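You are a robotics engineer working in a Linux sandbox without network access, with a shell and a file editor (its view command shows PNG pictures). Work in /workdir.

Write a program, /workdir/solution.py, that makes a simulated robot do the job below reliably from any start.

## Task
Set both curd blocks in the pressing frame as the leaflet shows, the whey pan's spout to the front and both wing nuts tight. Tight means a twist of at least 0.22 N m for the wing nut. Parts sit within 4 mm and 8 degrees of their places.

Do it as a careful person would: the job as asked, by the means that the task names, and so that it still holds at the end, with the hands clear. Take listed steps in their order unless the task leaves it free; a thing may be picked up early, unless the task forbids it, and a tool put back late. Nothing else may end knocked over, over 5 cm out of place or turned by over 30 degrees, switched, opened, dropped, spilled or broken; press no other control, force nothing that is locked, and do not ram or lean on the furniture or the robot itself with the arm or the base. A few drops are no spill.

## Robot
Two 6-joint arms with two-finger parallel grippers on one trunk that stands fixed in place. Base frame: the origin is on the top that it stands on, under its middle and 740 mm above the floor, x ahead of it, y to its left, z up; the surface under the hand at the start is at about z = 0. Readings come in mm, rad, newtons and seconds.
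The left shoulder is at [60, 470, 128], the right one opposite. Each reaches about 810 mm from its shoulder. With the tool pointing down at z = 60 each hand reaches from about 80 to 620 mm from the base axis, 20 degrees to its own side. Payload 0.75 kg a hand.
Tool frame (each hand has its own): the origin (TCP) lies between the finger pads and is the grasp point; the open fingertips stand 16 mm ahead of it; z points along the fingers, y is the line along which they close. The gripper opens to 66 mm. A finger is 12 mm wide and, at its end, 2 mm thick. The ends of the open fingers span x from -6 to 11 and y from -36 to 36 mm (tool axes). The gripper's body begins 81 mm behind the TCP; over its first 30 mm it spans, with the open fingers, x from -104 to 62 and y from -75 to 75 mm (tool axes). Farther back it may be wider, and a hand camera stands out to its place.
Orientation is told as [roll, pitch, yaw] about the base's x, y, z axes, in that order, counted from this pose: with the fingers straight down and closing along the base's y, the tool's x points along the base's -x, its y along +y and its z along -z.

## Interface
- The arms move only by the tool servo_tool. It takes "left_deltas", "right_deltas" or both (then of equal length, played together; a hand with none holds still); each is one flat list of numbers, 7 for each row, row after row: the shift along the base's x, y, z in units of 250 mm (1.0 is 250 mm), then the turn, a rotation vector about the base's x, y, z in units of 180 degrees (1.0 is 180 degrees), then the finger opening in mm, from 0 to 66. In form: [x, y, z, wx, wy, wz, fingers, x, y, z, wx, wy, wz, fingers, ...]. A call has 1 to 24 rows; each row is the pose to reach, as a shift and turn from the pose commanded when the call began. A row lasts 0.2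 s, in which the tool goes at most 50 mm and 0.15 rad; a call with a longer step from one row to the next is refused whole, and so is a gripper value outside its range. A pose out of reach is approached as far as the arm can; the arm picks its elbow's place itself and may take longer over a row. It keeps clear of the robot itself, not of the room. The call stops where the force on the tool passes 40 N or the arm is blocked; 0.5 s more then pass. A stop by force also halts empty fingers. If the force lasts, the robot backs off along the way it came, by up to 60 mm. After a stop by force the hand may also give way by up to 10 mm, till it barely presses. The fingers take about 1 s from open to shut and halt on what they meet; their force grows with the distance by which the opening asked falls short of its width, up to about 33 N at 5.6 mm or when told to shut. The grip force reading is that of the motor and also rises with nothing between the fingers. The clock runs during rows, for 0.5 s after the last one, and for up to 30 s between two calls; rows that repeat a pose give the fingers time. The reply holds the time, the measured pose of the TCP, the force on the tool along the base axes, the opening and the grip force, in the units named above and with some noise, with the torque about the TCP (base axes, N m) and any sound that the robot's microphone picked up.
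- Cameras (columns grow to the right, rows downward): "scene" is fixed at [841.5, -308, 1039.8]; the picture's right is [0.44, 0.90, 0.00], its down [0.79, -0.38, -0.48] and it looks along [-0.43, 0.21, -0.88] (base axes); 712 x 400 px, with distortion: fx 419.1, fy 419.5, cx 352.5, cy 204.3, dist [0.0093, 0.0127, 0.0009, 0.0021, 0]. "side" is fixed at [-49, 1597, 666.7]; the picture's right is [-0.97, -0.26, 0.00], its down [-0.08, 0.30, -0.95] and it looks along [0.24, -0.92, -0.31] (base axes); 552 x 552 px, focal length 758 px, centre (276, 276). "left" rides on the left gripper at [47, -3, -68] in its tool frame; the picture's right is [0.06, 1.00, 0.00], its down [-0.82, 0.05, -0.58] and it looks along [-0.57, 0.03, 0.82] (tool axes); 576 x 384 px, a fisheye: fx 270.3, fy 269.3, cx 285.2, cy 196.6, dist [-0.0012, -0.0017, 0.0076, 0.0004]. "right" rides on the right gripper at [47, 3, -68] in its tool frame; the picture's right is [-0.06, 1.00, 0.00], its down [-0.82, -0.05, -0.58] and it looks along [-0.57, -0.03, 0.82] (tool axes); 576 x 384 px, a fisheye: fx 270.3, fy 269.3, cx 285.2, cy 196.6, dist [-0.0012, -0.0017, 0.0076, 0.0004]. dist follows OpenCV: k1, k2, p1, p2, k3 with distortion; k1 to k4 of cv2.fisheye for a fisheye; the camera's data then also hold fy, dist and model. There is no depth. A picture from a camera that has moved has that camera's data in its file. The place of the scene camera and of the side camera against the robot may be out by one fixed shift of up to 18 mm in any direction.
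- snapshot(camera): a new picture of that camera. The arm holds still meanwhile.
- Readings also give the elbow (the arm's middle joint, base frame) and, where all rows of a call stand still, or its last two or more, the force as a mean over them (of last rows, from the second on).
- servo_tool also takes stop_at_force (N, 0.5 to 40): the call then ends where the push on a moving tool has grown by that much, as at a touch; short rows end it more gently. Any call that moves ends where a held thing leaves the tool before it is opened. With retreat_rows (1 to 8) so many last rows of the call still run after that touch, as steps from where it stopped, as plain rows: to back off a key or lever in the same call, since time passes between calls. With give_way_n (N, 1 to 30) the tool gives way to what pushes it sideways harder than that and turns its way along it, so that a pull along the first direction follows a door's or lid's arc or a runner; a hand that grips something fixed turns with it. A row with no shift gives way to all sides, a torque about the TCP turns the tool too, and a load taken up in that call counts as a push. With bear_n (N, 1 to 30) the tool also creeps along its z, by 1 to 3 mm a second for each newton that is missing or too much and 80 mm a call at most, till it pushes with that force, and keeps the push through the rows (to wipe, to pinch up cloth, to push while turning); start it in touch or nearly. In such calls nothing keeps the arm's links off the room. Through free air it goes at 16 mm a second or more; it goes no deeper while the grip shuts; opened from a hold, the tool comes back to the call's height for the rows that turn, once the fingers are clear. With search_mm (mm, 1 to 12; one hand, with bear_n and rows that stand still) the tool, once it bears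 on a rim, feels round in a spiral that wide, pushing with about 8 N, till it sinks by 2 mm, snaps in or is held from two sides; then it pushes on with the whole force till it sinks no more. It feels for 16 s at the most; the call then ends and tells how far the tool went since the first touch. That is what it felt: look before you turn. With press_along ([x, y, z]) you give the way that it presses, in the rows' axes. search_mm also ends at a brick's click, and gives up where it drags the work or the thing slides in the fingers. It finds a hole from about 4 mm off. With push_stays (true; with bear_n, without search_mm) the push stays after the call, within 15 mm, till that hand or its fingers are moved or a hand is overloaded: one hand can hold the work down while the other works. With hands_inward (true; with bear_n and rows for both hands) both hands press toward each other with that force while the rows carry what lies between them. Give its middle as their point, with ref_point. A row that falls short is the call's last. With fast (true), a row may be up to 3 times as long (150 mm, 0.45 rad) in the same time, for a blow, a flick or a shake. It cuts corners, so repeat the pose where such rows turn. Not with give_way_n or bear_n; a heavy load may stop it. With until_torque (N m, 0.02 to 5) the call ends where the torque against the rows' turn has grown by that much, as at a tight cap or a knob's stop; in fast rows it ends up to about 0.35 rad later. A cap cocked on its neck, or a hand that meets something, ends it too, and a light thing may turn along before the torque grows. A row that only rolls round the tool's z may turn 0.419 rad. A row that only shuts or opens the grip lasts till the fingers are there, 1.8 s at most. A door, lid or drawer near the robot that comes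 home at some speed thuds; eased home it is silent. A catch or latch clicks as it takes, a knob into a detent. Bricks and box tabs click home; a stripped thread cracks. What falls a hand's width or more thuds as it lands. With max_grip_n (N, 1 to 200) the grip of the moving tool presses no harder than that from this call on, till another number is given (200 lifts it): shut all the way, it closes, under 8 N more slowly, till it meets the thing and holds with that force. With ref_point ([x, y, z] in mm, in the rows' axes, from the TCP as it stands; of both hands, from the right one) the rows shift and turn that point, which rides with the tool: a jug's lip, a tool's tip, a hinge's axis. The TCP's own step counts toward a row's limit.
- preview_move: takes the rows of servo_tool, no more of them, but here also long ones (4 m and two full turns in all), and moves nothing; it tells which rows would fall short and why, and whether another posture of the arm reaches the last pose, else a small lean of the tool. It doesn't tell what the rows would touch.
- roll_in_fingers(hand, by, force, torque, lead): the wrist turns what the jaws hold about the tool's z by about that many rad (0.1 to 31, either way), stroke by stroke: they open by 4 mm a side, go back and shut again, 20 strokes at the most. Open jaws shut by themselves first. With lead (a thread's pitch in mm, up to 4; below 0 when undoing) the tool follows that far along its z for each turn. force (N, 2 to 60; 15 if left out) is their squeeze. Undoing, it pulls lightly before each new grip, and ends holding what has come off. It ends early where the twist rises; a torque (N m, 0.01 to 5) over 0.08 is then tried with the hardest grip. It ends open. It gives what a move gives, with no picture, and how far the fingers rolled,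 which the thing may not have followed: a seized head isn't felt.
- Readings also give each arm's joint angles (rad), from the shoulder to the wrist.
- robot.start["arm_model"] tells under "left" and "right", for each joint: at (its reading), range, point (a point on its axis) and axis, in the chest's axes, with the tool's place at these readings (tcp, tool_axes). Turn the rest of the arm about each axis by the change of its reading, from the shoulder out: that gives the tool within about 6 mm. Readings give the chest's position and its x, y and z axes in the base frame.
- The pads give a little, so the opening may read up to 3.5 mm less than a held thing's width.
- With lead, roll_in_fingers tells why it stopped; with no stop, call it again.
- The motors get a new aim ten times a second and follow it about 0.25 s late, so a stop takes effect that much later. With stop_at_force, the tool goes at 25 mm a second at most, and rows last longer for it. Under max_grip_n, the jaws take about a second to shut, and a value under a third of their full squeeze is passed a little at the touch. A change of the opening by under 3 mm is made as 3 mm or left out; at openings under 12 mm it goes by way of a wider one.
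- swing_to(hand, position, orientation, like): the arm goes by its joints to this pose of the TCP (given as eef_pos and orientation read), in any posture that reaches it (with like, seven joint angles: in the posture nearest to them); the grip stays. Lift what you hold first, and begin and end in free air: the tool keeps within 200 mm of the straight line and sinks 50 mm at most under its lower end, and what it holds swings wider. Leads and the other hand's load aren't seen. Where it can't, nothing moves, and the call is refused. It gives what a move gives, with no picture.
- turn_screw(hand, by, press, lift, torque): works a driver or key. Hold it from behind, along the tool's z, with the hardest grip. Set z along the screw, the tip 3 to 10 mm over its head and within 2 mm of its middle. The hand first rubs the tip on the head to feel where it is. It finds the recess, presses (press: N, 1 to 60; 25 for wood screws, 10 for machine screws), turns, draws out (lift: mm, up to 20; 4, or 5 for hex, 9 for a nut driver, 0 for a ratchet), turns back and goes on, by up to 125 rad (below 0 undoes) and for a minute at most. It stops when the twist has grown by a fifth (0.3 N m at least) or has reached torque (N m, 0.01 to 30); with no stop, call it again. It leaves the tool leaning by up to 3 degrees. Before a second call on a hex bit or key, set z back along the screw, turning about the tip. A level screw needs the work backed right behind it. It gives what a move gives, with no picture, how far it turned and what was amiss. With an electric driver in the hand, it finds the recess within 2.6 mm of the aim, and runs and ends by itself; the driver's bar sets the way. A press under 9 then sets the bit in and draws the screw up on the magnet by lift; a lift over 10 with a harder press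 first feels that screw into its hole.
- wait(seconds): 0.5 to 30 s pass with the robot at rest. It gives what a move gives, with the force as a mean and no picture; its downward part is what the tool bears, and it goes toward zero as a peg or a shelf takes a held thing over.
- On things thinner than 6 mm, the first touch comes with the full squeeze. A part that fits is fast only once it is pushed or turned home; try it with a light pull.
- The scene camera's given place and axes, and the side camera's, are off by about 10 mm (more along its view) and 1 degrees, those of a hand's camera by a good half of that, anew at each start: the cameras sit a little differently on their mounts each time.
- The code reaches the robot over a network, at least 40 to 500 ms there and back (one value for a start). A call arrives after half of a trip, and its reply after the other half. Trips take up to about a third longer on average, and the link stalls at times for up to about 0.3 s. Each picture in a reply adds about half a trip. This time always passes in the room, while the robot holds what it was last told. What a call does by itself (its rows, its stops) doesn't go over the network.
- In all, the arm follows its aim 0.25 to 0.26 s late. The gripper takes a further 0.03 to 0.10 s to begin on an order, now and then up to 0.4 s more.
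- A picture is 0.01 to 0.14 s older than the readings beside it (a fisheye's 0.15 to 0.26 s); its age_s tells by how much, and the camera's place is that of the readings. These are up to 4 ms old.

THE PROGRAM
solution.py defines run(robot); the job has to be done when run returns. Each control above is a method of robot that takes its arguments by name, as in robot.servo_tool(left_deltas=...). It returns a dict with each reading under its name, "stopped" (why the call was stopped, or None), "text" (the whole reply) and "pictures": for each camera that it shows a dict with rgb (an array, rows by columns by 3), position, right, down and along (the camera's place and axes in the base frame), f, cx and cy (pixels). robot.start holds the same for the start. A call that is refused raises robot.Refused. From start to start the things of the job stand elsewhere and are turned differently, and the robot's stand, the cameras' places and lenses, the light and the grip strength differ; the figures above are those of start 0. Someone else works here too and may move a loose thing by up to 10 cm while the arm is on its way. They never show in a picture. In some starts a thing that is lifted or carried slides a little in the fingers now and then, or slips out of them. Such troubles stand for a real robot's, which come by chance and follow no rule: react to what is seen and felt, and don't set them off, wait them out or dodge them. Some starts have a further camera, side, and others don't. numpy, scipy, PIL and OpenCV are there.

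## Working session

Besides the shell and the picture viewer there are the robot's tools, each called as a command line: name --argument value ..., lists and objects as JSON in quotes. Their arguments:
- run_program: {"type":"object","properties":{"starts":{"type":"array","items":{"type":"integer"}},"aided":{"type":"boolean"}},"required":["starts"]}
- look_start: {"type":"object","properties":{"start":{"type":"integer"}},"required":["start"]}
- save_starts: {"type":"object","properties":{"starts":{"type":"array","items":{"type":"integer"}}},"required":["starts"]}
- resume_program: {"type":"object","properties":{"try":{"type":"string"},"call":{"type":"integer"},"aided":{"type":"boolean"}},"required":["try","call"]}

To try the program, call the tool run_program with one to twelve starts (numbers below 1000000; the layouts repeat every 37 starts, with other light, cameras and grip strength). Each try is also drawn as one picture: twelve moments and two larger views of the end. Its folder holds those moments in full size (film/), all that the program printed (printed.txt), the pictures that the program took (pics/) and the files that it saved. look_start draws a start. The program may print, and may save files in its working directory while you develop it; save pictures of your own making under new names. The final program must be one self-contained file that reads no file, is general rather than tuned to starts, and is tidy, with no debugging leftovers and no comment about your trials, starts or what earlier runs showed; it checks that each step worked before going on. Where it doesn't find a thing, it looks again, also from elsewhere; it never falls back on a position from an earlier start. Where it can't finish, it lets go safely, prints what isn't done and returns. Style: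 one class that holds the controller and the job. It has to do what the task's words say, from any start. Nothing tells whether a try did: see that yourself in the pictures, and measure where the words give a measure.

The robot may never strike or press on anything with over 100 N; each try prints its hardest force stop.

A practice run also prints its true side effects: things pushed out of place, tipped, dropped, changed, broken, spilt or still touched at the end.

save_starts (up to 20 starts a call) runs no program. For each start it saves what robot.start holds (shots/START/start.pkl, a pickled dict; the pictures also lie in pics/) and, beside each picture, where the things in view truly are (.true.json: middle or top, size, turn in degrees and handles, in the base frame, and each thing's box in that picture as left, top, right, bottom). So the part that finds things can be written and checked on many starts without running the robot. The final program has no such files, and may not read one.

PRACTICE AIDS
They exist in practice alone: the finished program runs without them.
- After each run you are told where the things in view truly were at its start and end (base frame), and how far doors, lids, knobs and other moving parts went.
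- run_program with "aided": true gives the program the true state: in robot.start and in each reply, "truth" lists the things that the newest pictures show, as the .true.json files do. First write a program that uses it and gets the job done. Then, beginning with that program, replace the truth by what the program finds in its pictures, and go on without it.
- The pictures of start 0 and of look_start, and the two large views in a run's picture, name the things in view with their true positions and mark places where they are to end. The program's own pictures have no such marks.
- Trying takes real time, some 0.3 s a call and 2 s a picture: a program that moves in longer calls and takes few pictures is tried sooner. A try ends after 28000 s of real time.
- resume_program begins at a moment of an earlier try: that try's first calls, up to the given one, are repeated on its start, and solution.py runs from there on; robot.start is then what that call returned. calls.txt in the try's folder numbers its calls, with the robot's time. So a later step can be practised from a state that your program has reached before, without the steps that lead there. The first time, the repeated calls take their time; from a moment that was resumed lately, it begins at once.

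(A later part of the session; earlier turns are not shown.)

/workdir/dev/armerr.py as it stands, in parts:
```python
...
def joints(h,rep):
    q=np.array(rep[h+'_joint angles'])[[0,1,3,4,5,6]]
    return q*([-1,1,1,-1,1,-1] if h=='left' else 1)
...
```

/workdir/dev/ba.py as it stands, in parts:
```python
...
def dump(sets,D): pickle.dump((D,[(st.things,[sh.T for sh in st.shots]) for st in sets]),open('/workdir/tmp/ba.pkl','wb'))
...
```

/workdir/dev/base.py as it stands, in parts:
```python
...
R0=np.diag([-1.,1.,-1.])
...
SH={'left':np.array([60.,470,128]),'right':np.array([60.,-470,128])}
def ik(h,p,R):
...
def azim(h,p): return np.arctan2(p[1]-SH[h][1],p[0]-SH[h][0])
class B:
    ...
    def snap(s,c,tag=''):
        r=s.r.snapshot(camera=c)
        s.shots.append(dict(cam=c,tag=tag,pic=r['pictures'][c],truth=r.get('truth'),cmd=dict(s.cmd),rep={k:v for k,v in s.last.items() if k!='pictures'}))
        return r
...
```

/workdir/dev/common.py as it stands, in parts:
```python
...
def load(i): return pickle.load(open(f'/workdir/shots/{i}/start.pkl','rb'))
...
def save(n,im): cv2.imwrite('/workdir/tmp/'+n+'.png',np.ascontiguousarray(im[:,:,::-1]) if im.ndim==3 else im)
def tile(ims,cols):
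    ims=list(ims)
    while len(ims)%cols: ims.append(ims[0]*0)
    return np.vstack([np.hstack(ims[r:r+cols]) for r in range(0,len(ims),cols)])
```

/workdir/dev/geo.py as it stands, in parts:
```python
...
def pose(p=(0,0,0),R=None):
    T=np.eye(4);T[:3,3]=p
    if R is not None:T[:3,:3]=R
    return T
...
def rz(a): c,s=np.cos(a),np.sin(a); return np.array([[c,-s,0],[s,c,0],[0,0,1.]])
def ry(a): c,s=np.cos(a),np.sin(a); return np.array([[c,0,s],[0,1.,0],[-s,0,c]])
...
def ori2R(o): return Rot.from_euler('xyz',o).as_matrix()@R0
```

```bash
cd /workdir/dev; cat > t6.py <<'E'
from common import *
d=pickle.load(open('/workdir/runs/007_start4/data.pkl','rb'))
print([(i,s['cam'],s['tag']) for i,s in enumerate(d['shots'])])
ims=[s['pic']['rgb'][::-1,::-1] for s in d['shots'] if s['cam'] in('left','right')]
save('a',tile(ims[::4][:9],3))
print(d['log'][3]['rep']['text'])
print(d['shots'][3]['truth'][:3])
E
python t6.py; ls ../runs/00*/pics | head -30
```

```text
[(0, 'right', 'finger'), (1, 'right', 'finger'), (2, 'right', 'finger'), (3, 'right', 'finger'), (4, 'right', 'base'), (5, 'right', 'base'), (6, 'right', 'base'), (7, 'right', 'base'), (8, 'right', 'base'), (9, 'right', 'base'), (10, 'right', 'base'), (11, 'right', 'base'), (12, 'right', 'base'), (13, 'right', 'base'), (14, 'right', 'base'), (15, 'right', 'base'), (16, 'right', 'base'), (17, 'right', 'base'), (18, 'right', 'base'), (19, 'right', 'base'), (20, 'left', 'finger'), (21, 'left', 'finger'), (22, 'left', 'finger'), (23, 'left', 'finger'), (24, 'left', 'base'), (25, 'left', 'base'), (26, 'left', 'base'), (27, 'left', 'base'), (28, 'left', 'base'), (29, 'left', 'base'), (30, 'left', 'base'), (31, 'left', 'base'), (32, 'left', 'base'), (33, 'left', 'base'), (34, 'left', 'base'), (35, 'left', 'base'), (36, 'left',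 'base'), (37, 'left', 'base'), (38, 'left', 'base'), (39, 'left', 'base')]
clock: 6.5
left_eef_pos: [302.4, 399.1, 298.3]
left_orientation: [0.007, 0.012, 0.0]
left_wrist_force: [4.2, -0.4, 2.2]
left_mean force: [3.46, -0.55, 1.9]
left_torque: [-0.03, -0.03, 0.01]
left_grip_width: 66.0
left_grasp_force: 0.1
left_joint angles: [0.286, -0.318, 0.0, 1.665, -0.002, 1.808, 0.286]
left_elbow: [24.0, 481.0, 432.1]
right_eef_pos: [395.5, -398.6, 146.8]
right_orientation: [-0.008, 0.499, -0.004]
right_wrist_force: [-5.3, -0.7, -0.9]
right_mean force: [-6.24, -0.64, -1.6]
right_torque: [-0.02, -0.18, -0.02]
right_grip_width: 66.0
right_grasp_force: 0.1
right_joint angles: [0.168, 0.304, 0.0, 1.517, 0.075, 1.815, 0.168]
right_elbow: [204.9, -445.9, 395.8]
right joints allow a turn about the tool's z of: [2.793, -3.142]
chest position: [-0.0, 0.0, 128.1]
chest axes: [[1.0, 0.0, 0.0], [0.0, 1.0, 0.0], [0.0, 0.0, 1.0]]
[{'name': 'whey pan', 'centre': [242.0, 311.0, 9.0], 'size': [178.0, 116.0, 18.0], 'yaw': -84.0, 'tilt': 0, 'foot_top_z': [0.0, 18.0]}, {'name': 'mould guide', 'centre': [439.0, 277.0, 15.0], 'size': [170.0, 74.0, 30.0], 'yaw': -84.0, 'tilt': 0, 'foot_top_z': [0.0, 30.0]}, {'name': 'baby mould', 'centre': [682.0, -295.0, 33.0], 'size': [59.0, 59.0, 66.0], 'yaw': 126.0, 'tilt': 0, 'foot_top_z': [0.0, 66.0]}]
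../runs/002_start1/pics:
000_left.json
000_left.png
000_right.json
000_right.png
000_scene.json
000_scene.png
000_side.json
000_side.png

../runs/004_start0/pics:
000_left.json
000_left.png
000_right.json
000_right.png
000_scene.json
000_scene.png
000_side.json
000_side.png
003_left.json
003_left.png
006_left.json
006_left.png
008_left.json
008_left.png
010_left.json
010_left.png
013_left.json
013_left.png
015_left.json
```

View /workdir/tmp/a.png

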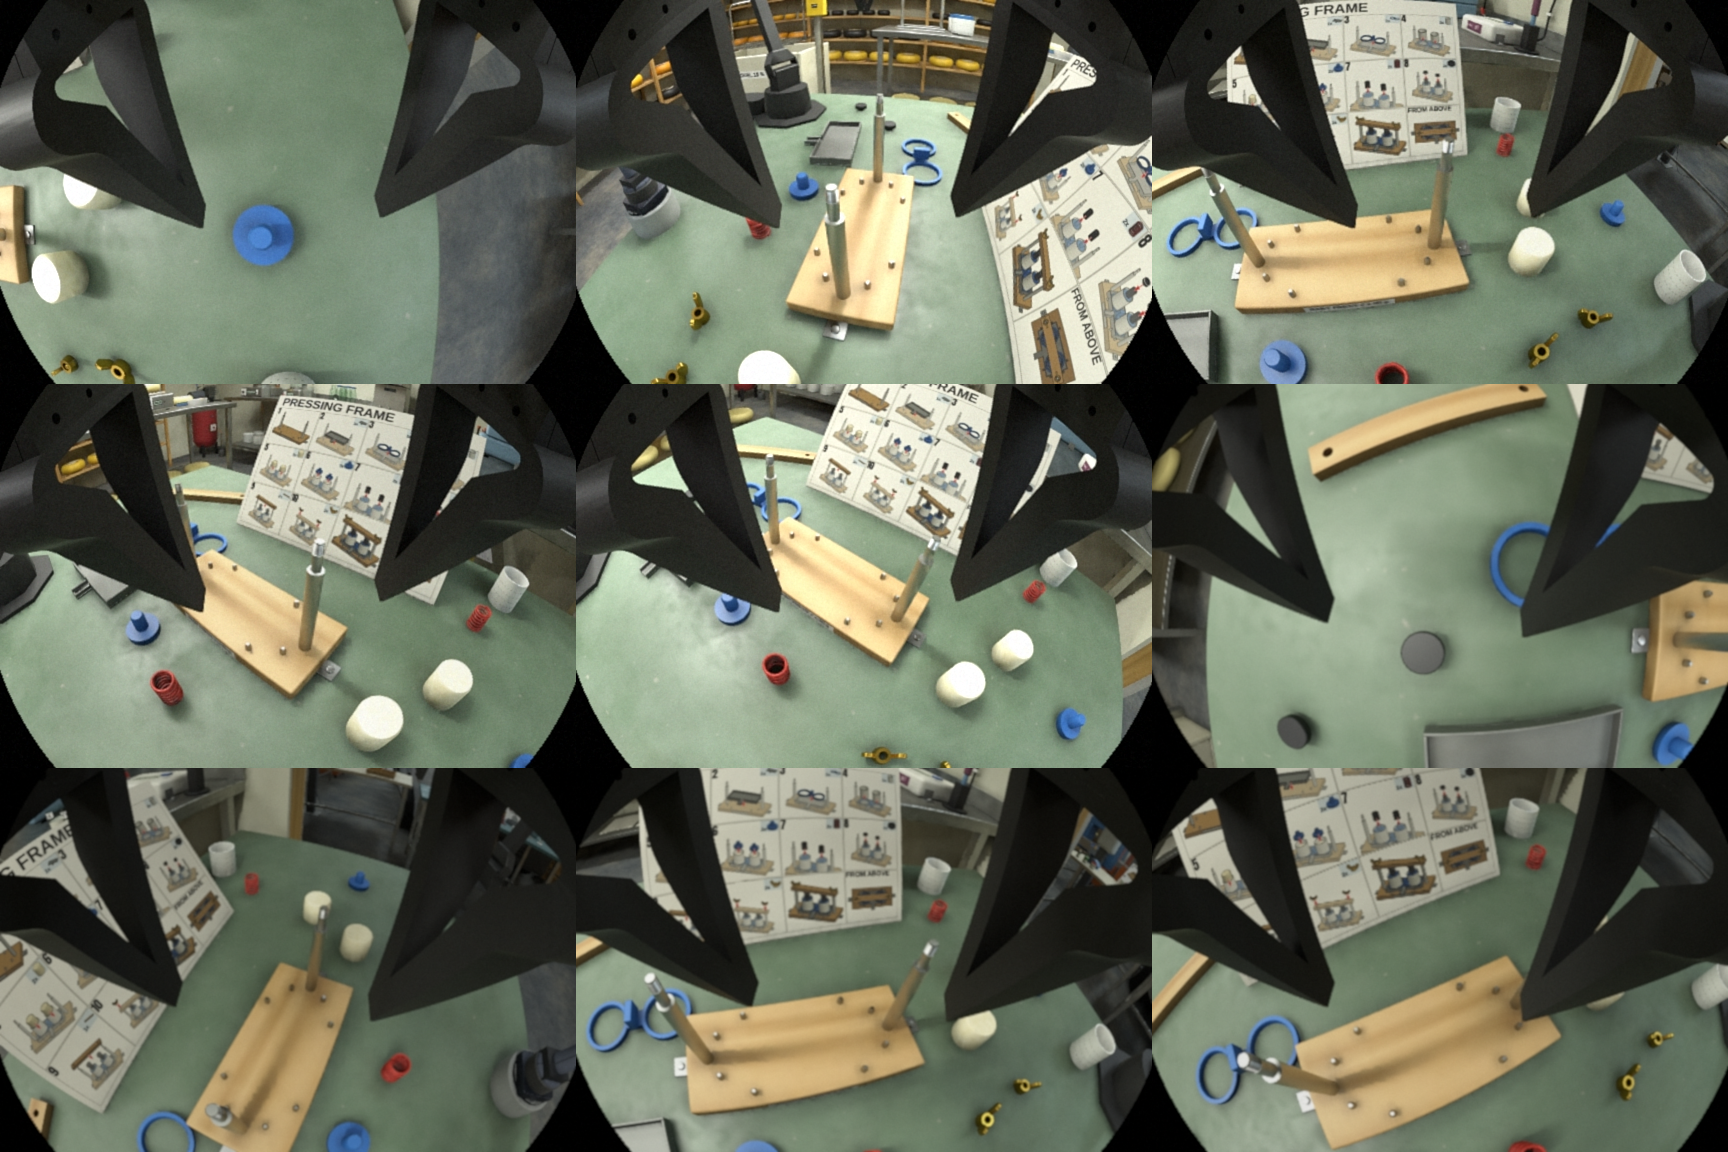

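```bash
cd /workdir/dev; cat > t7.py <<'E'
from common import *
import matplotlib
E
python t7.py; cat > t7.py <<'E'
from common import *
d=pickle.load(open('/workdir/runs/008_start5/data.pkl','rb'))
for h in d:
    L=d[h]
    print(h)
    for q0,c0,c,q,qt in L[1:26]:
        print(' | '.join('%6.1f %6.1f %6.1f'%((qt-q0)[j]*1e3,(q-q0)[j]*1e3,(c-q)[j]*1e3) for j in (0,1,2,4)))
    break
E
python t7.py; sed -n 1,12p ../runs/008_start5/calls.txt | cut -c1-200
```

```text
right
 500.4  499.0    4.2 |  213.8  225.7  -10.5 |  150.8  147.6    1.1 | -670.2 -669.0   -3.4
   1.5    3.8    0.3 |  -11.9   -1.2  -38.2 |    3.1    8.6   -7.6 |   -1.2   -5.5    2.0
  -2.4   -2.2   -2.9 |  -10.8   -9.7  -28.5 |   -5.5   -0.6  -16.9 |    4.3    5.3    1.3
  -3.1   -2.5   -3.3 |   -2.0   -0.7  -28.7 |    0.8    2.7   -3.9 |   -1.8   -5.0    1.0
  -0.6   -0.6   -1.5 |   -1.3   -1.5  -27.2 |   -1.9    1.1  -14.9 |    3.2   -1.5    7.0
   0.0   -0.8    0.1 |    0.2   -0.9  -19.0 |   -2.9   -6.5   -8.4 |    4.7    9.4   -2.4
   3.8    4.2    2.3 |   21.7   23.3   -0.2 |   -4.9   -6.7  -10.2 |  -14.8   -9.7   -7.4
  -0.4   -0.3    1.1 |   -1.6    1.1  -30.1 |    1.8    1.8   -2.0 |   -5.2  -12.9    5.5
  -0.1    0.6   -0.2 |   -2.7   -1.9  -28.2 |    0.0    2.9   -7.4 |    7.7    2.1    7.9
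   6.1    5.3    3.5 |  -30.1  -28.8  -28.7 |   24.2   22.0    0.2 |    7.9    6.9    3.3
   0.8   -0.1    3.6 |   -1.3   -3.5  -25.2 |    2.3    7.5   -7.2 |    1.0    1.0    2.3
   0.9    3.6    0.0 |    2.2    2.4    1.2 |   -5.2   -7.4   -9.7 |    0.0   11.1   -9.9
   6.7   12.2   -2.8 |   -2.7   -4.8  -25.3 |   19.2   18.4   -1.2 |  -23.5  -24.6   -1.2
  -5.5   -1.3   -7.0 |    2.1    1.0    2.5 |    0.8    0.6   -1.8 |    1.1    0.4    2.9
  -4.3   -3.6   -3.3 |    1.1    0.0    2.4 |    0.3    1.6   -5.7 |    0.7    0.4    1.5
  -8.7  -14.2    2.9 |   -1.1   -3.2  -25.3 | -114.3 -107.4  -18.8 |  113.4  106.6    9.0
   5.6    5.8    2.4 |    2.1    2.7    0.9 |   -6.9  -10.0   -8.8 |    6.8   11.4   -2.4
  -0.3   -2.4    3.3 |   -0.5   -0.5   -6.1 |    3.1    0.5    0.6 |   -4.6   -0.1   -6.8
   5.0    0.4    7.3 |   27.7   25.3    3.8 |   70.5   63.1    5.4 | -100.2  -97.4   -5.0
   4.6    3.7    3.5 |    2.4    0.5    3.2 |    7.4    8.8   -3.4 |   -2.8   -2.3   -2.7
   0.8    3.4    0.1 |    1.8    2.6    0.6 |   -1.4    0.4  -13.8 |   -0.4   -1.1   -0.6
 -21.1  -26.0    2.2 |  -16.1   -6.8  -36.8 |  -90.3  -89.7  -12.5 |  104.5  103.5    3.2
   4.9    3.4    4.3 |   -9.4  -10.6  -26.2 |   -0.6   -1.8   -8.6 |    0.9    3.3   -0.1
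   1.6   -0.1    4.3 |    1.2    0.9    1.8 |    1.2   -2.0    1.1 |   -2.4   -1.8   -2.8
 207.8  211.1   -0.7 |  565.7  555.9   11.2 | -654.4 -629.5  -36.9 |   91.6   80.5   13.4
1 2.2 s servo_tool
2 6.0 s servo_tool
3 7.6 s servo_tool
4 9.3 s servo_tool
5 12.3 s wait
6 13.9 s servo_tool
7 15.6 s servo_tool
8 17.2 s servo_tool
9 20.1 s wait
10 21.7 s servo_tool
11 23.4 s servo_tool
12 25.0 s servo_toolTraceback (most recent call last):
  File "/workdir/dev/t7.py", line 2, in <module>
    import matplotlib
ModuleNotFoundError: No module named 'matplotlib'
```

```bash
cd /workdir/dev; cat > t7.py <<'E'
from common import *
from base import ik,SH,rz,ry
from geo import pose
def fk(h,q):
    T=pose(SH[h],rz(q[0])@ry(q[1]))@pose([59.55,0,300],ry(q[2]))@pose([0,0,300],rz(q[3])@ry(q[4])@rz(q[5]))
    return T@pose([0,0,199.8],np.eye(3))
d=pickle.load(open('/workdir/runs/008_start5/data.pkl','rb'))
for h in d:
    L=d[h]
    T=fk(h,L[0][1]);cp=L[0][1]
    for n,(q0,c0,c,q,qt) in enumerate(L[:50]):
        A,B=fk(h,c0),fk(h,c)
        T=pose(T[:3,3]+B[:3,3]-A[:3,3],B[:3,:3]@A[:3,:3].T@T[:3,:3])
        ct=ik(h,T[:3,3],T[:3,:3])
        print(' | '.join('%6.1f %6.1f %6.1f'%((ct-cp)[j]*1e3,(q-q0)[j]*1e3,(ct-q)[j]*1e3) for j in (0,1,2,3,4)));cp=ct
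    break
E
python t7.py
```

```text
 287.3  284.1    3.2 |   16.8    9.7   -5.9 |   93.7   82.2    4.5 |    0.0    6.0   -5.9 | -100.4  -93.2   -7.2
 500.2  499.0    4.5 |  221.5  225.7  -10.1 |  149.5  147.6    6.4 |   -5.8  -10.6   -1.2 | -670.7 -669.0   -8.9
   1.2    3.8    1.8 |  -29.0   -1.2  -37.9 |    2.8    8.6    0.6 |    4.9    1.6    2.1 |   -0.9   -5.5   -4.3
  -5.4   -2.2   -1.3 |   -9.1   -9.7  -37.4 |   -9.9   -0.6   -8.8 |    3.3    7.8   -2.3 |    4.5    5.3   -5.1
  -2.6   -2.5   -1.8 |   -2.6   -0.7  -37.7 |   11.1    2.7   -0.2 |   -3.6   -4.0   -0.7 |   -7.5   -5.0   -5.3
   1.0   -0.6   -0.2 |    0.1   -1.5  -36.1 |   -9.9    1.1  -11.2 |    4.5    4.0   -0.2 |    4.5   -1.5    0.6
   0.7   -0.8    1.4 |    7.2   -0.9  -27.9 |   -2.3   -6.5   -7.0 |   -4.5    1.4   -6.0 |    4.5    9.4   -4.3
   5.3    4.2    3.6 |   41.2   23.3   -9.4 |  -10.5   -6.7   -8.3 |   -3.9   -9.6   -1.8 |  -13.7   -9.7   -9.6
  -1.5   -0.3    2.3 |  -28.6    1.1  -39.1 |    9.6    1.8   -0.4 |    4.5    4.6   -1.9 |   -4.9  -12.9   -1.6
  -0.6    0.6    1.1 |   -1.1   -1.9  -38.2 |   -2.5    2.9   -5.9 |   -1.4   -0.2   -3.0 |    7.5    2.1    3.9
   8.8    5.3    4.9 |  -29.5  -28.8  -38.8 |   26.7   22.0    1.4 |   -5.3   -1.7   -6.7 |   10.7    6.9    5.0
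   0.5   -0.1    5.5 |   -0.0   -3.5  -35.3 |    1.7    7.5   -4.3 |    0.5    0.7   -6.9 |    0.8    1.0    4.8
   0.6    3.6    2.5 |   28.7    2.4   -9.0 |   -9.5   -7.4   -6.4 |   -1.2   -7.1   -1.0 |   -1.3   11.1   -7.6
  10.0   12.2   -0.2 |  -31.2   -4.8  -35.4 |   25.4   18.4    1.8 |    1.8   -0.5    1.5 |  -23.9  -24.6   -6.2
  -5.5   -1.3   -4.4 |   28.5    1.0   -7.9 |    0.6    0.6    1.9 |    3.0    2.7    1.8 |    4.5    0.4   -2.1
  -4.0   -3.6   -4.8 |    0.0    0.0   -7.9 |   -2.4    1.6   -2.1 |   -0.8   -1.0    2.0 |   -0.6    0.4   -3.1
 -13.3  -14.2    0.9 |  -29.7   -3.2  -34.5 | -116.5 -107.4  -16.3 |    1.6   -0.1   -2.3 |  110.7  106.6    4.4
   5.6    5.8    0.6 |   28.4    2.7   -8.8 |   -5.9  -10.0  -12.1 |    0.4   -4.9    2.9 |    6.4   11.4   -0.6
  -1.5   -2.4    1.5 |   -7.5   -0.5  -15.8 |    9.9    0.5   -2.8 |    4.4    9.3   -2.0 |   -4.4   -0.1   -4.9
   4.8    0.4    5.8 |   34.1   25.3   -7.0 |   72.1   63.1    5.5 |   -5.6   -3.4   -4.2 | -100.9  -97.4   -7.8
   4.3    3.7    6.4 |    0.7    0.5   -6.8 |    6.9    8.8    3.6 |   -2.2   -0.9   -5.5 |   -2.5   -2.3   -7.9
   0.6    3.4    3.6 |    0.3    2.6   -9.2 |   -9.9    0.4   -6.7 |   -1.3   -1.8   -4.9 |    0.8   -1.1   -6.1
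 -22.9  -26.0    5.6 |  -42.5   -6.8  -46.0 |  -91.8  -89.7   -7.6 |   10.3    9.6   -2.3 |  107.7  103.5   -2.1
   5.5    3.4    7.7 |   -7.7  -10.6  -43.1 |    2.0   -1.8   -3.9 |   -4.5   -3.6   -3.3 |    0.8    3.3   -4.6
   1.2   -0.1    8.9 |   28.2    0.9  -15.7 |    8.5   -2.0    6.6 |    4.6    4.0   -2.6 |   -4.7   -1.8   -7.5
 206.8  211.1    4.4 |  562.9  555.9   -8.5 | -650.4 -629.5  -15.8 |   -7.1   -7.2   -2.5 |   84.4   80.5   -2.3
  -5.5   -1.4    0.3 |    8.4   11.0  -11.1 |  -24.6  -29.8  -10.6 |    4.6    3.7   -1.6 |   10.8   13.8   -5.2
  -1.7   -0.4   -1.0 |  -28.1    1.5  -40.7 |    8.8   -3.2    1.4 |   -4.5   -4.0   -2.1 |   -4.1    0.7  -10.0
  11.7    5.2    5.9 |  -19.0   -2.1  -55.5 |   26.4   16.9    8.5 |   -0.2   -1.6   -0.9 |   -4.1   -3.8   -8.0
   0.9    1.4    5.4 |  -14.5  -13.7  -56.3 |    6.5    4.7   10.3 |    2.1    1.0    0.2 |    5.1    4.1   -6.9
  -1.5   -0.5    4.4 |   -1.3   -1.4  -56.2 |    2.9    1.5   11.7 |   -0.5    2.2   -2.5 |   -4.5   -0.2  -11.3
   2.8    1.5    5.5 |   29.2   -1.1  -24.2 |    4.9    3.2   11.4 |   -3.8   -4.9   -1.4 |   -6.0   -2.0  -14.9
  -1.3    0.4    3.8 |    1.6   -0.3  -22.2 |   -9.9    0.3    1.1 |    4.3    5.8   -2.8 |   -2.6   -9.0   -8.6
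  -0.9    0.5    2.4 |    1.7    0.4  -21.0 |   -1.9   -0.4   -0.4 |   -4.3   -6.8   -0.4 |    6.0    2.1   -4.7
  -9.9   -4.7   -3.0 |   17.0    7.7  -12.3 |  -31.6  -21.7   -8.4 |    6.8    0.8    4.9 |   18.2   11.9    0.3
  -2.7   -4.3   -1.4 |    8.8   10.9  -14.4 |   -8.3  -10.9   -5.8 |    4.4   11.1   -1.8 |    5.3    7.0   -1.5
   5.4    0.3    3.8 |   -7.3    2.2  -23.9 |    9.7   -3.7    7.6 |   -6.3   -4.6   -3.5 |   -4.4    3.4   -9.3
   5.8    2.7    6.6 |  -32.6   -3.6  -51.3 |   18.4   20.4    0.6 |   -3.3    0.6   -7.3 |   -6.8   -8.7   -4.0
   2.8    5.0    4.4 |   -7.0   -5.3  -52.9 |  -10.7   -3.8   -6.3 |   -3.7  -10.7   -0.3 |    4.8    6.2   -5.5
  -5.4   -3.2    2.2 |   -2.1   -2.1  -53.0 |   -1.0    0.3   -7.6 |    6.5    6.5   -0.3 |   -4.5   -3.2   -6.7
 -15.4  -13.0   -0.5 |   51.2    1.5   -1.7 | -145.5 -124.1  -24.9 |    5.2    5.8    0.3 |  126.3  110.6    7.4
  -0.8   -0.8   -0.5 |   18.0   27.9  -11.7 |  -15.6  -32.9   -7.6 |   -1.0    0.1   -0.8 |   10.3   20.0   -2.2
   1.2   -0.8    1.6 |  -28.4    2.2  -42.3 |   15.3   -2.6   10.3 |   -0.6   -0.4   -1.1 |   -8.8    2.4  -13.5
  12.1    9.3    3.5 |   -6.6    2.0  -50.4 |  128.5  132.7    5.1 |   -1.8   -0.4   -0.7 | -123.6 -123.8  -12.9
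  -5.4   -0.7   -1.2 |   -7.6   -2.5  -55.5 |  -10.5   -7.6    2.2 |   -0.6    0.2   -1.5 |    1.5    1.1  -12.5
  -0.8   -0.0   -2.1 |   -5.5   -5.3  -55.6 |    9.7    4.0    7.9 |   -0.4    0.0   -2.0 |    0.3   -3.6   -8.6
  15.6    8.3    5.6 |   47.2    5.0  -12.2 | -158.0 -142.7   -7.8 |   -6.2   -2.8   -5.1 |  132.7  126.7   -3.4
   1.5    2.2    5.0 |   10.0    5.7   -7.9 |   -4.4    1.5  -13.6 |    1.0   -0.6   -3.5 |    4.0   -2.2    2.8
  -1.6   -0.3    3.7 |    4.5   13.8  -17.3 |   -6.2  -19.3   -0.5 |    0.9    0.7   -3.3 |    6.4   13.5   -4.3
-707.9 -700.4   -4.0 | -836.0 -824.3  -30.7 |  777.6  782.0   -1.3 |    2.0    1.7   -3.1 |  340.4  329.9    4.3
```

```bash
cd /workdir/dev; cat > t7.py <<'E'
from armerr import *
d=pickle.load(open('/workdir/runs/007_start4/data.pkl','rb'))
for h in('left','right'):
    E=[]
    for l in d['log']:
        r=l['rep'];T=fk(h,joints(h,r));T2=pose(r[h+'_eef_pos'],ori2R(r[h+'_orientation']))
        E.append(np.r_[(T2-T)[:3,3],Rot.from_matrix(T2[:3,:3]@T[:3,:3].T).as_rotvec()*1e3])
    E=np.array(E);print(h,E.mean(0),E.std(0))
for l in d['log'][3:12]: print(l['rep']['left_joint angles'],l['rep']['left_eef_pos'],l['rep']['left_orientation'],l['rep']['left_elbow'],l['rep']['left_grip_width'])
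print(d['shots'][3]['pic'].keys(),d['shots'][3]['pic']['right'],d['shots'][3]['pic']['position'])
print(d['log'][3]['rep'].keys())
E
python t7.py
```

```text
left [ 0.094 -0.105  0.116 -0.197 -0.857  0.901] [0.259 0.195 0.262 1.058 1.151 0.829]
right [ 0.101 -0.089  0.073 -0.112 -0.388 -1.489] [0.229 0.238 0.251 1.144 0.978 1.109]
[0.286, -0.318, 0.0, 1.665, -0.002, 1.808, 0.286] [302.4, 399.1, 298.3] [0.007, 0.012, 0.0] [24.0, 481.0, 432.1] 66.0
[0.286, -0.319, 0.0, 1.667, -0.003, 1.808, 0.286] [302.1, 399.1, 298.2] [0.007, 0.012, 0.0] [24.0, 481.0, 432.1] 66.0
[0.288, -0.319, 0.0, 1.667, -0.003, 1.808, 0.286] [301.7, 398.9, 298.4] [0.007, 0.012, 0.0] [24.0, 481.0, 432.1] 66.0
[0.288, -0.321, 0.0, 1.669, -0.003, 1.808, 0.286] [301.4, 398.9, 298.5] [0.007, 0.012, 0.0] [22.9, 481.0, 432.1] 66.0
[0.288, -0.321, 0.0, 1.669, -0.003, 1.808, 0.286] [301.3, 398.9, 298.5] [0.007, 0.012, 0.0] [23.0, 481.0, 430.9] 66.0
[0.288, -0.323, 0.0, 1.669, -0.003, 1.808, 0.286] [301.2, 399.2, 298.7] [0.007, 0.01, 0.0] [23.0, 481.0, 430.9] 66.0
[0.288, -0.323, 0.0, 1.669, -0.003, 1.808, 0.286] [301.1, 399.2, 298.8] [0.007, 0.01, 0.0] [23.0, 481.0, 430.9] 66.0
[0.288, -0.323, 0.0, 1.669, -0.003, 1.808, 0.286] [300.9, 399.2, 298.9] [0.007, 0.01, 0.0] [23.0, 481.0, 430.9] 66.0
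[0.288, -0.325, 0.0, 1.669, -0.003, 1.808, 0.286] [300.8, 399.2, 299.1] [0.005, 0.01, 0.0] [22.0, 480.9, 430.8] 66.0
dict_keys(['position', 'right', 'down', 'along', 'f', 'cx', 'cy', 'fy', 'dist', 'model', 'age_s', 'rgb']) [ 0.054  0.998 -0.034] [ 388.  -394.8  230.2]
dict_keys(['stopped', 'text', 'clock', 'left_eef_pos', 'left_orientation', 'left_wrist_force', 'left_mean force', 'left_torque', 'left_grip_width', 'left_grasp_force', 'left_joint angles', 'left_elbow', 'right_eef_pos', 'right_orientation', 'right_wrist_force', 'right_mean force', 'right_torque', 'right_grip_width', 'right_grasp_force', 'right_joint angles', 'right_elbow', "right joints allow a turn about the tool's z of", 'chest position', 'chest axes', 'truth'])
```

```bash
cd /workdir; cat > dev/ex2.py <<'E'
def pose(p,R):
    T=np.eye(4);T[:3,:3]=R;T[:3,3]=p;return T
def fk(h,q):
    T=pose(SH[h],rz(q[0])@ry(q[1]))@pose([59.55,0,300],ry(q[2]))@pose([0,0,300],rz(q[3])@ry(q[4])@rz(q[5]))
    return T@pose([0,0,199.8],np.eye(3))
class M:
    def __init__(s,r,h):
        s.r=r;s.h=h;s.take(r.start);s.c=s.q.copy();s.log=[]
    def take(s,rep): s.rep=rep;s.q=ik(s.h,np.array(rep[s.h+'_eef_pos']),ori2R(rep[s.h+'_orientation']))
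    def go(s,c1,tag,n=1,hold=1):
        d=c1-s.c
        n=int(np.ceil(max(np.linalg.norm(fk(s.h,c1)[:3,3]-fk(s.h,s.c)[:3,3])/35,np.abs(d).max()/.08,n)))
        T0=fk(s.h,s.c);rows=[]
        for k in list(range(1,n+1))+[n]*hold:
            T=fk(s.h,s.c+d*k/n);rows+=list((T-T0)[:3,3]/250)+list(Rot.from_matrix(T[:3,:3]@T0[:3,:3].T).as_rotvec()/np.pi)+[66]
        q0=s.q;c0=s.c
        s.take(s.r.servo_tool(**{s.h+'_deltas':[float(x) for x in rows]}));s.c=c1.copy()
        s.log.append((tag,q0,c0,s.c,s.q,s.rep['clock'],s.rep[s.h+'_wrist_force'],s.rep[s.h+'_torque']))
def run(robot):
    rng=np.random.default_rng(0);L={}
    m=M(robot,'left');m.go(ik('left',[300,400,300],R0),'home')
    h='right';m=M(robot,h);base=[340,-60,220]
    m.go(ik(h,base,rz(azim(h,base))@R0),'home');c=m.c.copy()
    for k in range(8): m.go(c,'zero')
    for j,st in((4,2),(2,3),(1,8),(0,2),(3,2)):
        for s in [1]*6+[-1]*12+[1]*6:
            c[j]+=s*st*1e-3;m.go(c,'j%d'%j)
    for k in range(40):
        m.go(c+rng.normal(size=6)*[5,15,8,5,5,5]*1e-3,'rand' if k<20 else 'slow',n=1 if k<20 else 5)
    pickle.dump(m.log,open('data.pkl','wb'))
E
cat dev/base.py dev/ex2.py > solution.py
```

```text
(no output)
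```

run_program --starts '[5]'

```text
start 5: the program ran to its end; ended at 262 s after 170 calls; force stops 0; side effects: none; picture: runs/009_start5/film.png
truly, at the start (base frame, mm): whey pan middle [327.0, 351.0, 9.0], turned -95.0 degrees; mould guide middle [196.0, 129.0, 15.0], turned 158.0 degrees; baby mould middle [454.0, -424.0, 33.0], turned -2.0 degrees; curd block middle [362.0, -148.0, 23.0], turned -106.0 degrees; mould follower middle [467.0, -141.0, 18.0], turned -72.0 degrees; press spring middle [280.0, -236.0, 20.0], turned 17.0 degrees; spring pad middle [165.0, 367.0, 9.0], turned -180.0 degrees; baby mould middle [127.0, -346.0, 33.0], turned 64.0 degrees; curd block middle [377.0, -268.0, 23.0], turned -65.0 degrees; mould follower middle [653.0, -245.0, 18.0], turned 99.0 degrees; press spring middle [670.0, -167.0, 20.0], turned -133.0 degrees; spring pad middle [305.0, 522.0, 9.0], turned -135.0 degrees; pressing bar middle [508.0, 296.0, 9.0], turned -103.0 degrees; wing nut middle [231.0, -35.0, 13.0], turned 131.0 degrees; wing nut middle [277.0, -140.0, 13.0], turned 82.0 degrees
truly, at the end (base frame, mm): whey pan middle [327.0, 351.0, 9.0], turned -95.0 degrees; mould guide middle [196.0, 129.0, 15.0], turned 158.0 degrees; baby mould middle [454.0, -424.0, 33.0], turned -2.0 degrees; curd block middle [362.0, -148.0, 23.0], turned -106.0 degrees; mould follower middle [467.0, -141.0, 18.0], turned -72.0 degrees; press spring middle [280.0, -236.0, 20.0], turned 17.0 degrees; spring pad middle [165.0, 367.0, 9.0], turned -180.0 degrees; baby mould middle [127.0, -346.0, 33.0], turned 64.0 degrees; curd block middle [377.0, -268.0, 23.0], turned -65.0 degrees; mould follower middle [653.0, -245.0, 18.0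], turned 99.0 degrees; press spring middle [670.0, -167.0, 20.0], turned -133.0 degrees; spring pad middle [305.0, 522.0, 9.0], turned -135.0 degrees; pressing bar middle [508.0, 296.0, 9.0], turned -103.0 degrees; wing nut middle [231.0, -35.0, 13.0], turned 131.0 degrees; wing nut middle [277.0, -140.0, 13.0], turned 82.0 degrees; leaflet middle [676.0, 81.0, 133.0], turned -90.0 degrees
```

```bash
cd /workdir/dev; cat > t7.py <<'E'
from common import *
L=pickle.load(open('/workdir/runs/009_start5/data.pkl','rb'))
np.set_printoptions(precision=1,linewidth=220)
for l in L[:9]: print(l[0],(l[3]-l[4])*1e3,l[5])
for j in(4,2,1,0,3):
    M=[l for l in L if l[0]=='j%d'%j]
    print(j,'dq ',np.array([(l[4]-M[0][1])[j] for l in M])*1e3)
    print(j,'c-q',np.array([(l[3]-l[4])[j] for l in M])*1e3, 'others',np.std([(l[4]-l[1]) for l in M],0)*1e3)
for l in L[-40:-28]+L[-12:]: print(' | '.join('%6.1f %6.1f %6.1f'%((l[3]-l[2])[j]*1e3,(l[4]-l[1])[j]*1e3,(l[3]-l[4])[j]*1e3) for j in (0,1,2,3,4)))
E
python t7.py
```

```text
home [ 4.2 -3.2 -4.9 -4.1 -3.9  0.7] 6.4
zero [ 4.1 -2.3 -6.  -4.1 -1.7  0.7] 7.8
zero [ 3.8 -3.8 -3.2 -4.1 -3.   0.3] 9.2
zero [ 3.8 -4.7 -1.2 -4.1 -3.1  0.3] 10.6
zero [ 3.7 -5.9  0.8 -4.1 -3.9  0.2] 12.1
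zero [ 3.5 -6.8  2.3 -4.1 -4.5  0. ] 13.5
zero [ 3.2 -4.9 -0.5 -4.1 -1.5 -0.3] 14.9
zero [ 3.1 -5.3 -0.3 -4.1 -1.4 -0.4] 16.4
zero [ 2.9 -5.9  0.1 -4.1 -1.2 -0.6] 17.8
4 dq  [ -0.5  -1.7  -4.3  -5.4  -8.9  -1.4   0.6  -5.   -4.7  -6.9  -4.8  -5.3  -7.   -7.5  -7.2  -9.4  -9.1  -9.9 -10.7 -12.  -19.2 -12.1 -10.9 -11.6]
4 c-q [ 1.3  4.5  9.1 12.2 17.7 12.2  8.2 11.8  9.5  9.7  5.6  4.1  3.8  2.3 -0.   0.2 -2.1 -3.3 -0.5  2.8 11.9  6.9  7.7 10.4] others [0.4 1.  3.7 0.7 3.1 0.6]
2 dq  [ -0.5   1.    0.7   7.7  10.4  20.6  21.8   9.1  10.5  10.    9.4  -3.8  -5.6 -17.  -17.2 -16.7 -19.  -12.8  -8.   -6.9  -6.9   0.8   0.5  -0.5]
2 c-q [ -9.3  -7.9  -4.6  -8.5  -8.2 -15.5 -19.7  -9.9 -14.4 -16.8 -19.3  -9.1 -10.3  -1.8  -4.6  -8.1  -8.9 -18.  -19.9 -17.9 -14.9 -19.6 -16.3 -12.3] others [0.3 0.8 5.7 1.5 3.8 0.3]
1 dq  [ -0.1   2.2  10.5  18.7  31.   33.   37.1  37.6  38.6  38.   35.7  27.2  21.5  14.    7.4  -1.1 -17.7 -23.5 -27.4 -29.5 -28.2 -30.  -18.6 -17.2]
1 c-q [ -1.5   4.2   3.9   3.7  -0.7   5.3  -6.8 -15.2 -24.2 -31.7 -37.3 -36.8 -39.1 -39.6 -41.  -40.5 -32.  -34.2 -22.2 -12.2  -5.5   4.4   1.    7.6] others [0.7 6.6 3.7 2.  2.7 0.5]
0 dq  [  0.1   0.5   2.1   4.8   6.9   8.    8.1   8.5   6.1   5.    2.4  -0.2  -0.8  -4.1  -6.   -6.1  -9.7 -10.9 -11.  -10.7  -9.6  -8.4  -8.3  -5.4]
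0 c-q [-0.9  0.7  1.1  0.4  0.3  1.2 -0.9 -3.3 -2.9 -3.8 -3.3 -2.6 -4.  -2.7 -2.8 -4.7 -3.1 -3.9 -1.8 -0.1  0.8  1.6  3.5  2.6] others [1.8 1.4 3.  0.8 2.5 1.6]
3 dq  [  0.   -0.    0.    0.    8.2   8.2  10.2  10.2   5.1   3.1   3.1   4.1  -2.   -2.   -2.   -7.1  -7.1 -12.2 -12.2 -12.2 -12.2 -12.2  -4.1  -2. ]
3 c-q [-0.   2.   4.   6.  -0.2  1.8 -2.2 -4.2 -1.1 -1.1 -3.1 -6.1 -2.  -4.  -6.  -2.9 -4.9 -1.8  0.2  2.2  4.2  6.2  0.   0. ] others [0.7 1.  3.4 3.3 3.4 0.9]
   0.6    0.3   -2.0 |   -2.0    0.0   -7.6 |    5.1    0.3  -14.9 |    0.5    0.0    0.5 |   -2.7   -0.3   13.0
   5.9    3.7    0.2 |   16.2   -1.1    9.6 |  -10.8   -0.6  -25.1 |   -6.9   -7.1    0.8 |   -0.4   -3.4   15.9
 -18.1  -16.2   -1.7 |  -17.5    2.1   -9.9 |   -4.3   -4.8  -24.6 |    2.7    2.0    1.4 |    0.4    2.8   13.6
  13.7   10.9    1.0 |   18.9    0.4    8.6 |    8.9    0.6  -16.3 |   10.5    8.2    3.8 |   -0.6   -2.0   15.0
   2.5    0.7    2.8 |  -14.2    0.8   -6.5 |   -4.9   -1.4  -19.8 |  -11.4   -5.1   -2.6 |    1.0    1.6   14.5
  -9.6   -5.2   -1.5 |   -4.5   -1.2   -9.9 |    4.7   16.3  -31.4 |    7.3    2.1    2.7 |    3.4   -4.1   21.9
   1.8   -0.2    0.5 |    1.2   -2.0   -6.6 |    7.5    5.5  -29.4 |    4.8   10.1   -2.7 |   -7.4   -4.5   19.0
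  10.0    7.6    2.8 |   13.7    2.0    5.0 |   -4.2   -4.6  -28.9 |   -9.0   -7.9   -3.8 |   13.6   13.6   19.0
   2.3    2.9    2.2 |    8.0   -0.1   13.1 |    0.7    1.1  -29.3 |   -4.5   -5.1   -3.1 |   -7.3   -6.0   17.7
 -15.4  -10.9   -2.4 |  -13.8    0.9   -1.6 |    0.6  -10.8  -17.9 |    9.5    8.0   -1.6 |   -5.9    1.9    9.9
   4.3    0.2    1.6 |  -23.5   -1.7  -23.4 |   10.5    3.9  -11.3 |   -6.0   -5.1   -2.5 |    7.6    3.7   13.7
  10.1    8.5    3.2 |   37.4    5.3    8.7 |   -8.8   -0.7  -19.5 |   -8.5   -7.1   -3.9 |   -1.4    1.4   10.9
  10.9    4.8    1.6 |   17.3    1.0   -3.3 |   -6.0    6.3  -25.1 |    0.5    2.2   -2.7 |    4.2   -0.3   18.2
  -5.2    0.5   -4.0 |  -16.0   -3.4  -15.9 |  -20.3  -16.3  -29.1 |    4.9    2.1    0.0 |  -14.3   -9.3   13.3
  -4.1   -5.2   -3.0 |  -13.4    0.1  -29.4 |   16.7   -1.1  -11.2 |   -6.1   -5.1   -1.0 |    7.5    5.1   15.7
  -1.4   -1.9   -2.4 |   36.5   10.7   -3.6 |   -2.1  -10.4   -3.0 |   -1.4    1.9   -4.3 |   -7.5    3.7    4.5
   7.8    6.7   -1.3 |  -21.6    1.1  -26.3 |   -5.1   -2.3   -5.8 |   10.6    3.2    3.1 |    3.3    1.1    6.7
  -7.8   -5.2   -3.9 |    9.6   -2.0  -14.8 |   -3.0   10.9  -19.7 |  -11.3   -5.1   -3.1 |   -1.6   -8.9   13.9
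   6.4   -0.4    2.9 |  -15.9   -0.0  -30.7 |    6.6    0.8  -13.9 |   -3.4    0.0   -6.5 |    5.7    4.2   15.4
  -3.4    1.9   -2.4 |   41.8   -2.5   13.7 |   -7.6   11.5  -33.0 |    9.4   -2.0    4.9 |    1.4   -4.0   20.7
  -0.7   -0.7   -2.4 |  -43.1    0.8  -30.1 |   -0.6  -10.7  -23.0 |   12.4   18.0   -0.7 |    0.6    8.1   13.2
  -3.2    0.5   -6.1 |   18.6   -2.6   -9.0 |    2.9   -0.7  -19.3 |   -8.5   -9.0   -0.2 |    5.4    7.1   11.5
   0.9   -1.5   -3.7 |  -25.2   -2.8  -31.4 |   -1.6    0.4  -21.3 |  -14.2  -16.0    1.6 |    1.0    0.5   12.0
  -3.9   -4.4   -3.3 |   -2.7   -2.4  -31.6 |   -8.5   -8.7  -21.2 |    2.5    3.9    0.3 |  -21.6  -19.0    9.4
```

```bash
cd /workdir/dev; cat > t7.py <<'E'
from armerr import *
L=pickle.load(open('/workdir/runs/009_start5/data.pkl','rb'))
np.set_printoptions(precision=1,linewidth=220)
M=L[1:57]
q0=M[0][4];c0=M[0][3];T0=fk('right',q0);C0=fk('right',c0);A=rz(q0[0])
print(q0)
for l in M:
    T=fk('right',l[4]);C=fk('right',l[3])
    f=lambda T,T0:'%5.1f %5.1f %5.1f'%(*((T-T0)[:3,3]@A)[[0,2]],(Rot.from_matrix(T[:3,:3]@T0[:3,:3].T).as_rotvec()@A)[1]*1e3)
    print(l[0],f(C,C0),'|',f(T,T0),'|',(l[4]-q0)[[1,2,4]]*1e3,np.array(l[6])@A)
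E
python t7.py
```

```text
[ 1.   0.5  0.8  0.   1.8 -0. ]
zero   0.0   0.0   0.0 |   0.0   0.0   0.0 | [0. 0. 0.] [-6.5 -0.1 -3.6]
zero   0.0   0.0   0.0 |   0.2   0.1   0.0 | [ 1.4 -2.8  1.3] [-6.7 -0.5 -2.3]
zero   0.0   0.0   0.0 |   0.6   0.2  -1.0 | [ 2.4 -4.8  1.4] [-6.8  0.2 -2. ]
zero   0.0   0.0   0.0 |   0.8   0.2  -1.0 | [ 3.6 -6.8  2.2] [-5.9  0.2 -2.7]
zero   0.0   0.0   0.0 |   1.0   0.2  -1.0 | [ 4.5 -8.4  2.8] [-5.8  0.6 -1.8]
zero   0.0   0.0   0.0 |   1.0   0.3  -3.0 | [ 2.6 -5.5 -0.2] [-4.9  0.2 -2.2]
zero   0.0   0.0   0.0 |   1.1   0.2  -3.0 | [ 2.9 -5.7 -0.3] [-1.7  0.3 -0.4]
zero   0.0   0.0   0.0 |   1.3   0.0  -3.0 | [ 3.6 -6.1 -0.5] [-3.1 -0.1 -0.9]
j4  -0.4   0.0   2.0 |   1.3  -0.2  -3.0 | [ 3.8 -5.8 -1. ] [-1.9  0.1 -1.1]
j4  -0.8   0.0   4.0 |   1.3  -2.5   2.0 | [ 6.2 -2.  -2.2] [ 4.2 -0.   3.1]
j4  -1.2   0.0   6.0 |   0.7  -4.3   6.0 | [ 5.5  5.3 -4.8] [ 5.7 -0.1  2.6]
j4  -1.6   0.0   8.0 |   0.6  -4.5   6.0 | [ 5.   6.8 -5.9] [ 4.6 -0.7  2.6]
j4  -2.0   0.0  10.0 |   0.6  -5.7   7.0 | [ 4.4 11.9 -9.4] [5.2 0.1 3.2]
j4  -2.4   0.0  12.0 |  -1.4  -6.7  18.0 | [ 4.4 15.5 -1.9] [-5.8 -0.4 -3.6]
j4  -2.0   0.0  10.0 |  -1.2  -6.4  18.0 | [ 5.9 12.   0.1] [-6.2  0.6 -3.8]
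j4  -1.6   0.0   8.0 |  -0.3  -6.5  13.0 | [ 5.4 13.  -5.5] [ 2.3 -0.7  1.6]
j4  -1.2   0.0   6.0 |  -0.2  -6.5  13.0 | [ 5.9 12.3 -5.2] [ 1.8 -0.6  1.5]
j4  -0.8   0.0   4.0 |   0.5  -5.2   7.0 | [ 4.8  9.6 -7.4] [-6.3 -0.5 -3.7]
j4  -0.4   0.0   2.0 |   0.5  -4.6   7.0 | [ 5.   7.3 -5.2] [-6.6  0.7 -3.8]
j4   0.0   0.0   0.0 |   1.9  -3.9   2.0 | [ 7.9 -0.2 -5.8] [0.6 0.9 1.4]
j4   0.4   0.0  -2.0 |   1.9  -3.9   1.0 | [ 6.9  1.6 -7.5] [-1.3 -0.3 -1.2]
j4   0.8   0.0  -4.0 |   2.1  -3.4  -1.0 | [ 6.6  0.3 -8. ] [-6.1 -0.1 -3. ]
j4   1.2   0.0  -6.0 |   2.0  -3.2  -1.0 | [ 6.1  0.6 -7.7] [-4.8 -0.3 -2.5]
j4   1.6   0.0  -8.0 |   2.8  -2.0  -7.0 | [ 5.6 -2.7 -9.9] [-2.5 -0.5 -0.5]
j4   2.0   0.0 -10.0 |   2.9  -2.0  -7.0 | [ 6.  -3.4 -9.6] [-1.7 -0.1 -0.7]
j4   2.4   0.0 -12.0 |   3.3  -2.1  -8.0 | [  6.8  -4.4 -10.4] [-1.6  0.2  0.9]
j4   2.0   0.0 -10.0 |   3.9  -2.0 -10.0 | [  8.   -6.8 -11.2] [3.3 0.8 3.5]
j4   1.6   0.0  -8.0 |   3.9  -2.3 -10.0 | [  7.7  -5.2 -12.4] [ 2.9 -0.5  1.6]
j4   1.2   0.0  -6.0 |   3.7  -4.7  -8.0 | [  6.2   5.4 -19.6] [5.3 0.  2.3]
j4   0.8   0.0  -4.0 |   1.9  -5.2   1.0 | [  5.9   7.6 -12.5] [-5.2 -0.7 -3.4]
j4   0.4   0.0  -2.0 |   2.0  -5.0   1.0 | [  6.6   5.8 -11.4] [ 1.3 -0.2  0.6]
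j4   0.0   0.0   0.0 |   2.0  -5.1   1.0 | [  6.2   6.8 -12. ] [1.7 0.1 1.1]
j2  -0.4  -0.9   3.0 |   1.9  -5.2   2.0 | [  6.7   6.3 -11. ] [5.8 0.8 3.3]
j2  -0.8  -1.8   6.0 |   1.8  -5.4   2.0 | [  6.2   7.9 -12.1] [ 4.2 -1.5  1.2]
j2  -1.2  -2.6   9.0 |   1.6  -5.7   4.0 | [  7.    7.6 -10.6] [ 3.9 -0.1  0.5]
j2  -1.7  -3.5  12.0 |   0.8  -8.0  11.0 | [  7.5  14.5 -11.1] [6.  0.5 3. ]
j2  -2.1  -4.4  15.0 |   0.1  -8.3  14.0 | [ 6.6 17.2 -9.8] [-2.5 -0.3 -0.5]
j2  -2.5  -5.3  18.0 |  -0.9 -11.8  23.0 | [  7.6  27.5 -12.1] [ 6.2 -0.8  2.6]
j2  -2.1  -4.4  15.0 |  -1.0 -11.9  23.0 | [  7.1  28.7 -12.8] [-4.  -0.5 -2.3]
j2  -1.7  -3.5  12.0 |  -0.3  -8.1  16.0 | [ 7.  15.9 -6.9] [-7.6 -0.4 -4.3]
j2  -1.2  -2.6   9.0 |  -0.2  -7.9  14.0 | [ 5.7 17.4 -9.1] [-5.7 -0.9 -3.1]
j2  -0.8  -1.8   6.0 |   0.8  -7.7   9.0 | [  5.6  16.8 -13.4] [ 2.  -1.1  0.6]
j2  -0.4  -0.9   3.0 |   0.8  -7.6   9.0 | [  5.7  16.3 -13. ] [-4.   0.  -2.7]
j2   0.0   0.0   0.0 |   1.4  -3.7   2.0 | [ 5.6  3.1 -6.7] [-8.5 -0.  -4.2]
j2   0.4   0.9  -3.0 |   1.5  -3.5   2.0 | [ 6.3  1.3 -5.6] [-1.3 -0.   0.1]
j2   0.8   1.8  -6.0 |   2.2  -0.8  -3.0 | [  7.6 -10.2  -0.4] [ 3.2 -0.6  2.1]
j2   1.2   2.6  -9.0 |   2.7   0.1  -8.0 | [  5.9 -10.4  -3.5] [-2.9 -0.2 -0.7]
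j2   1.6   3.5 -12.0 |   2.7   0.0  -8.0 | [ 5.8 -9.9 -3.9] [ 0.1 -0.   0.9]
j2   2.0   4.4 -15.0 |   3.0  -0.1  -8.0 | [  7.3 -12.1  -3.2] [ 2.5 -0.2  2.1]
j2   2.4   5.3 -18.0 |   4.3  -1.8 -13.0 | [  7.1  -6.  -14.1] [-1.6 -0.1 -1. ]
j2   2.0   4.4 -15.0 |   3.5  -3.1  -8.0 | [  6.9  -1.1 -13.7] [ 6.9 -1.2  2.8]
j2   1.6   3.5 -12.0 |   3.4  -3.2  -8.0 | [  6.4  -0.1 -14.4] [-2.6  0.1 -1.9]
j2   1.2   2.6  -9.0 |   3.4  -3.1  -8.0 | [  6.2  -0.1 -14.2] [1.8 0.2 1.3]
j2   0.8   1.8  -6.0 |   3.1  -5.9  -3.0 | [  7.3   7.6 -17.9] [-1.8  0.3 -1.5]
j2   0.4   0.9  -3.0 |   3.0  -5.6  -3.0 | [  6.9   7.3 -17.2] [1.8 0.7 0.6]
j2   0.0   0.0   0.0 |   1.7  -5.5   4.0 | [ 7.3  6.3 -9.6] [ 2.   0.3 -0.1]
```

```bash
cd /workdir; cat > dev/ex3.py <<'E'
def run(robot):
    b=B(robot)
    b.go('right',[300,-100,260],R0)
    b.go('left',[300,330,330],rz(-0.5)@R0)
    b.go('left',[300,170,330],rz(-1.5)@ry(-0.95)@R0)
    for a in(0,1.57,3.14,-1.57+6.28):
        if a>3.2: 
            b.go('right',[300,-100,260],rz(1.57)@R0);b.go('right',[300,-100,260],R0);a=-1.57
        b.go('right',[300,-100,260],rz(a)@R0,g=66,hold=3);b.snap('left')
        b.go('right',[300,-100,260],rz(a)@R0,g=10,hold=6);b.snap('left')
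    b.save()
E
cat dev/base.py dev/ex3.py > solution.py
```

```text
(no output)
```

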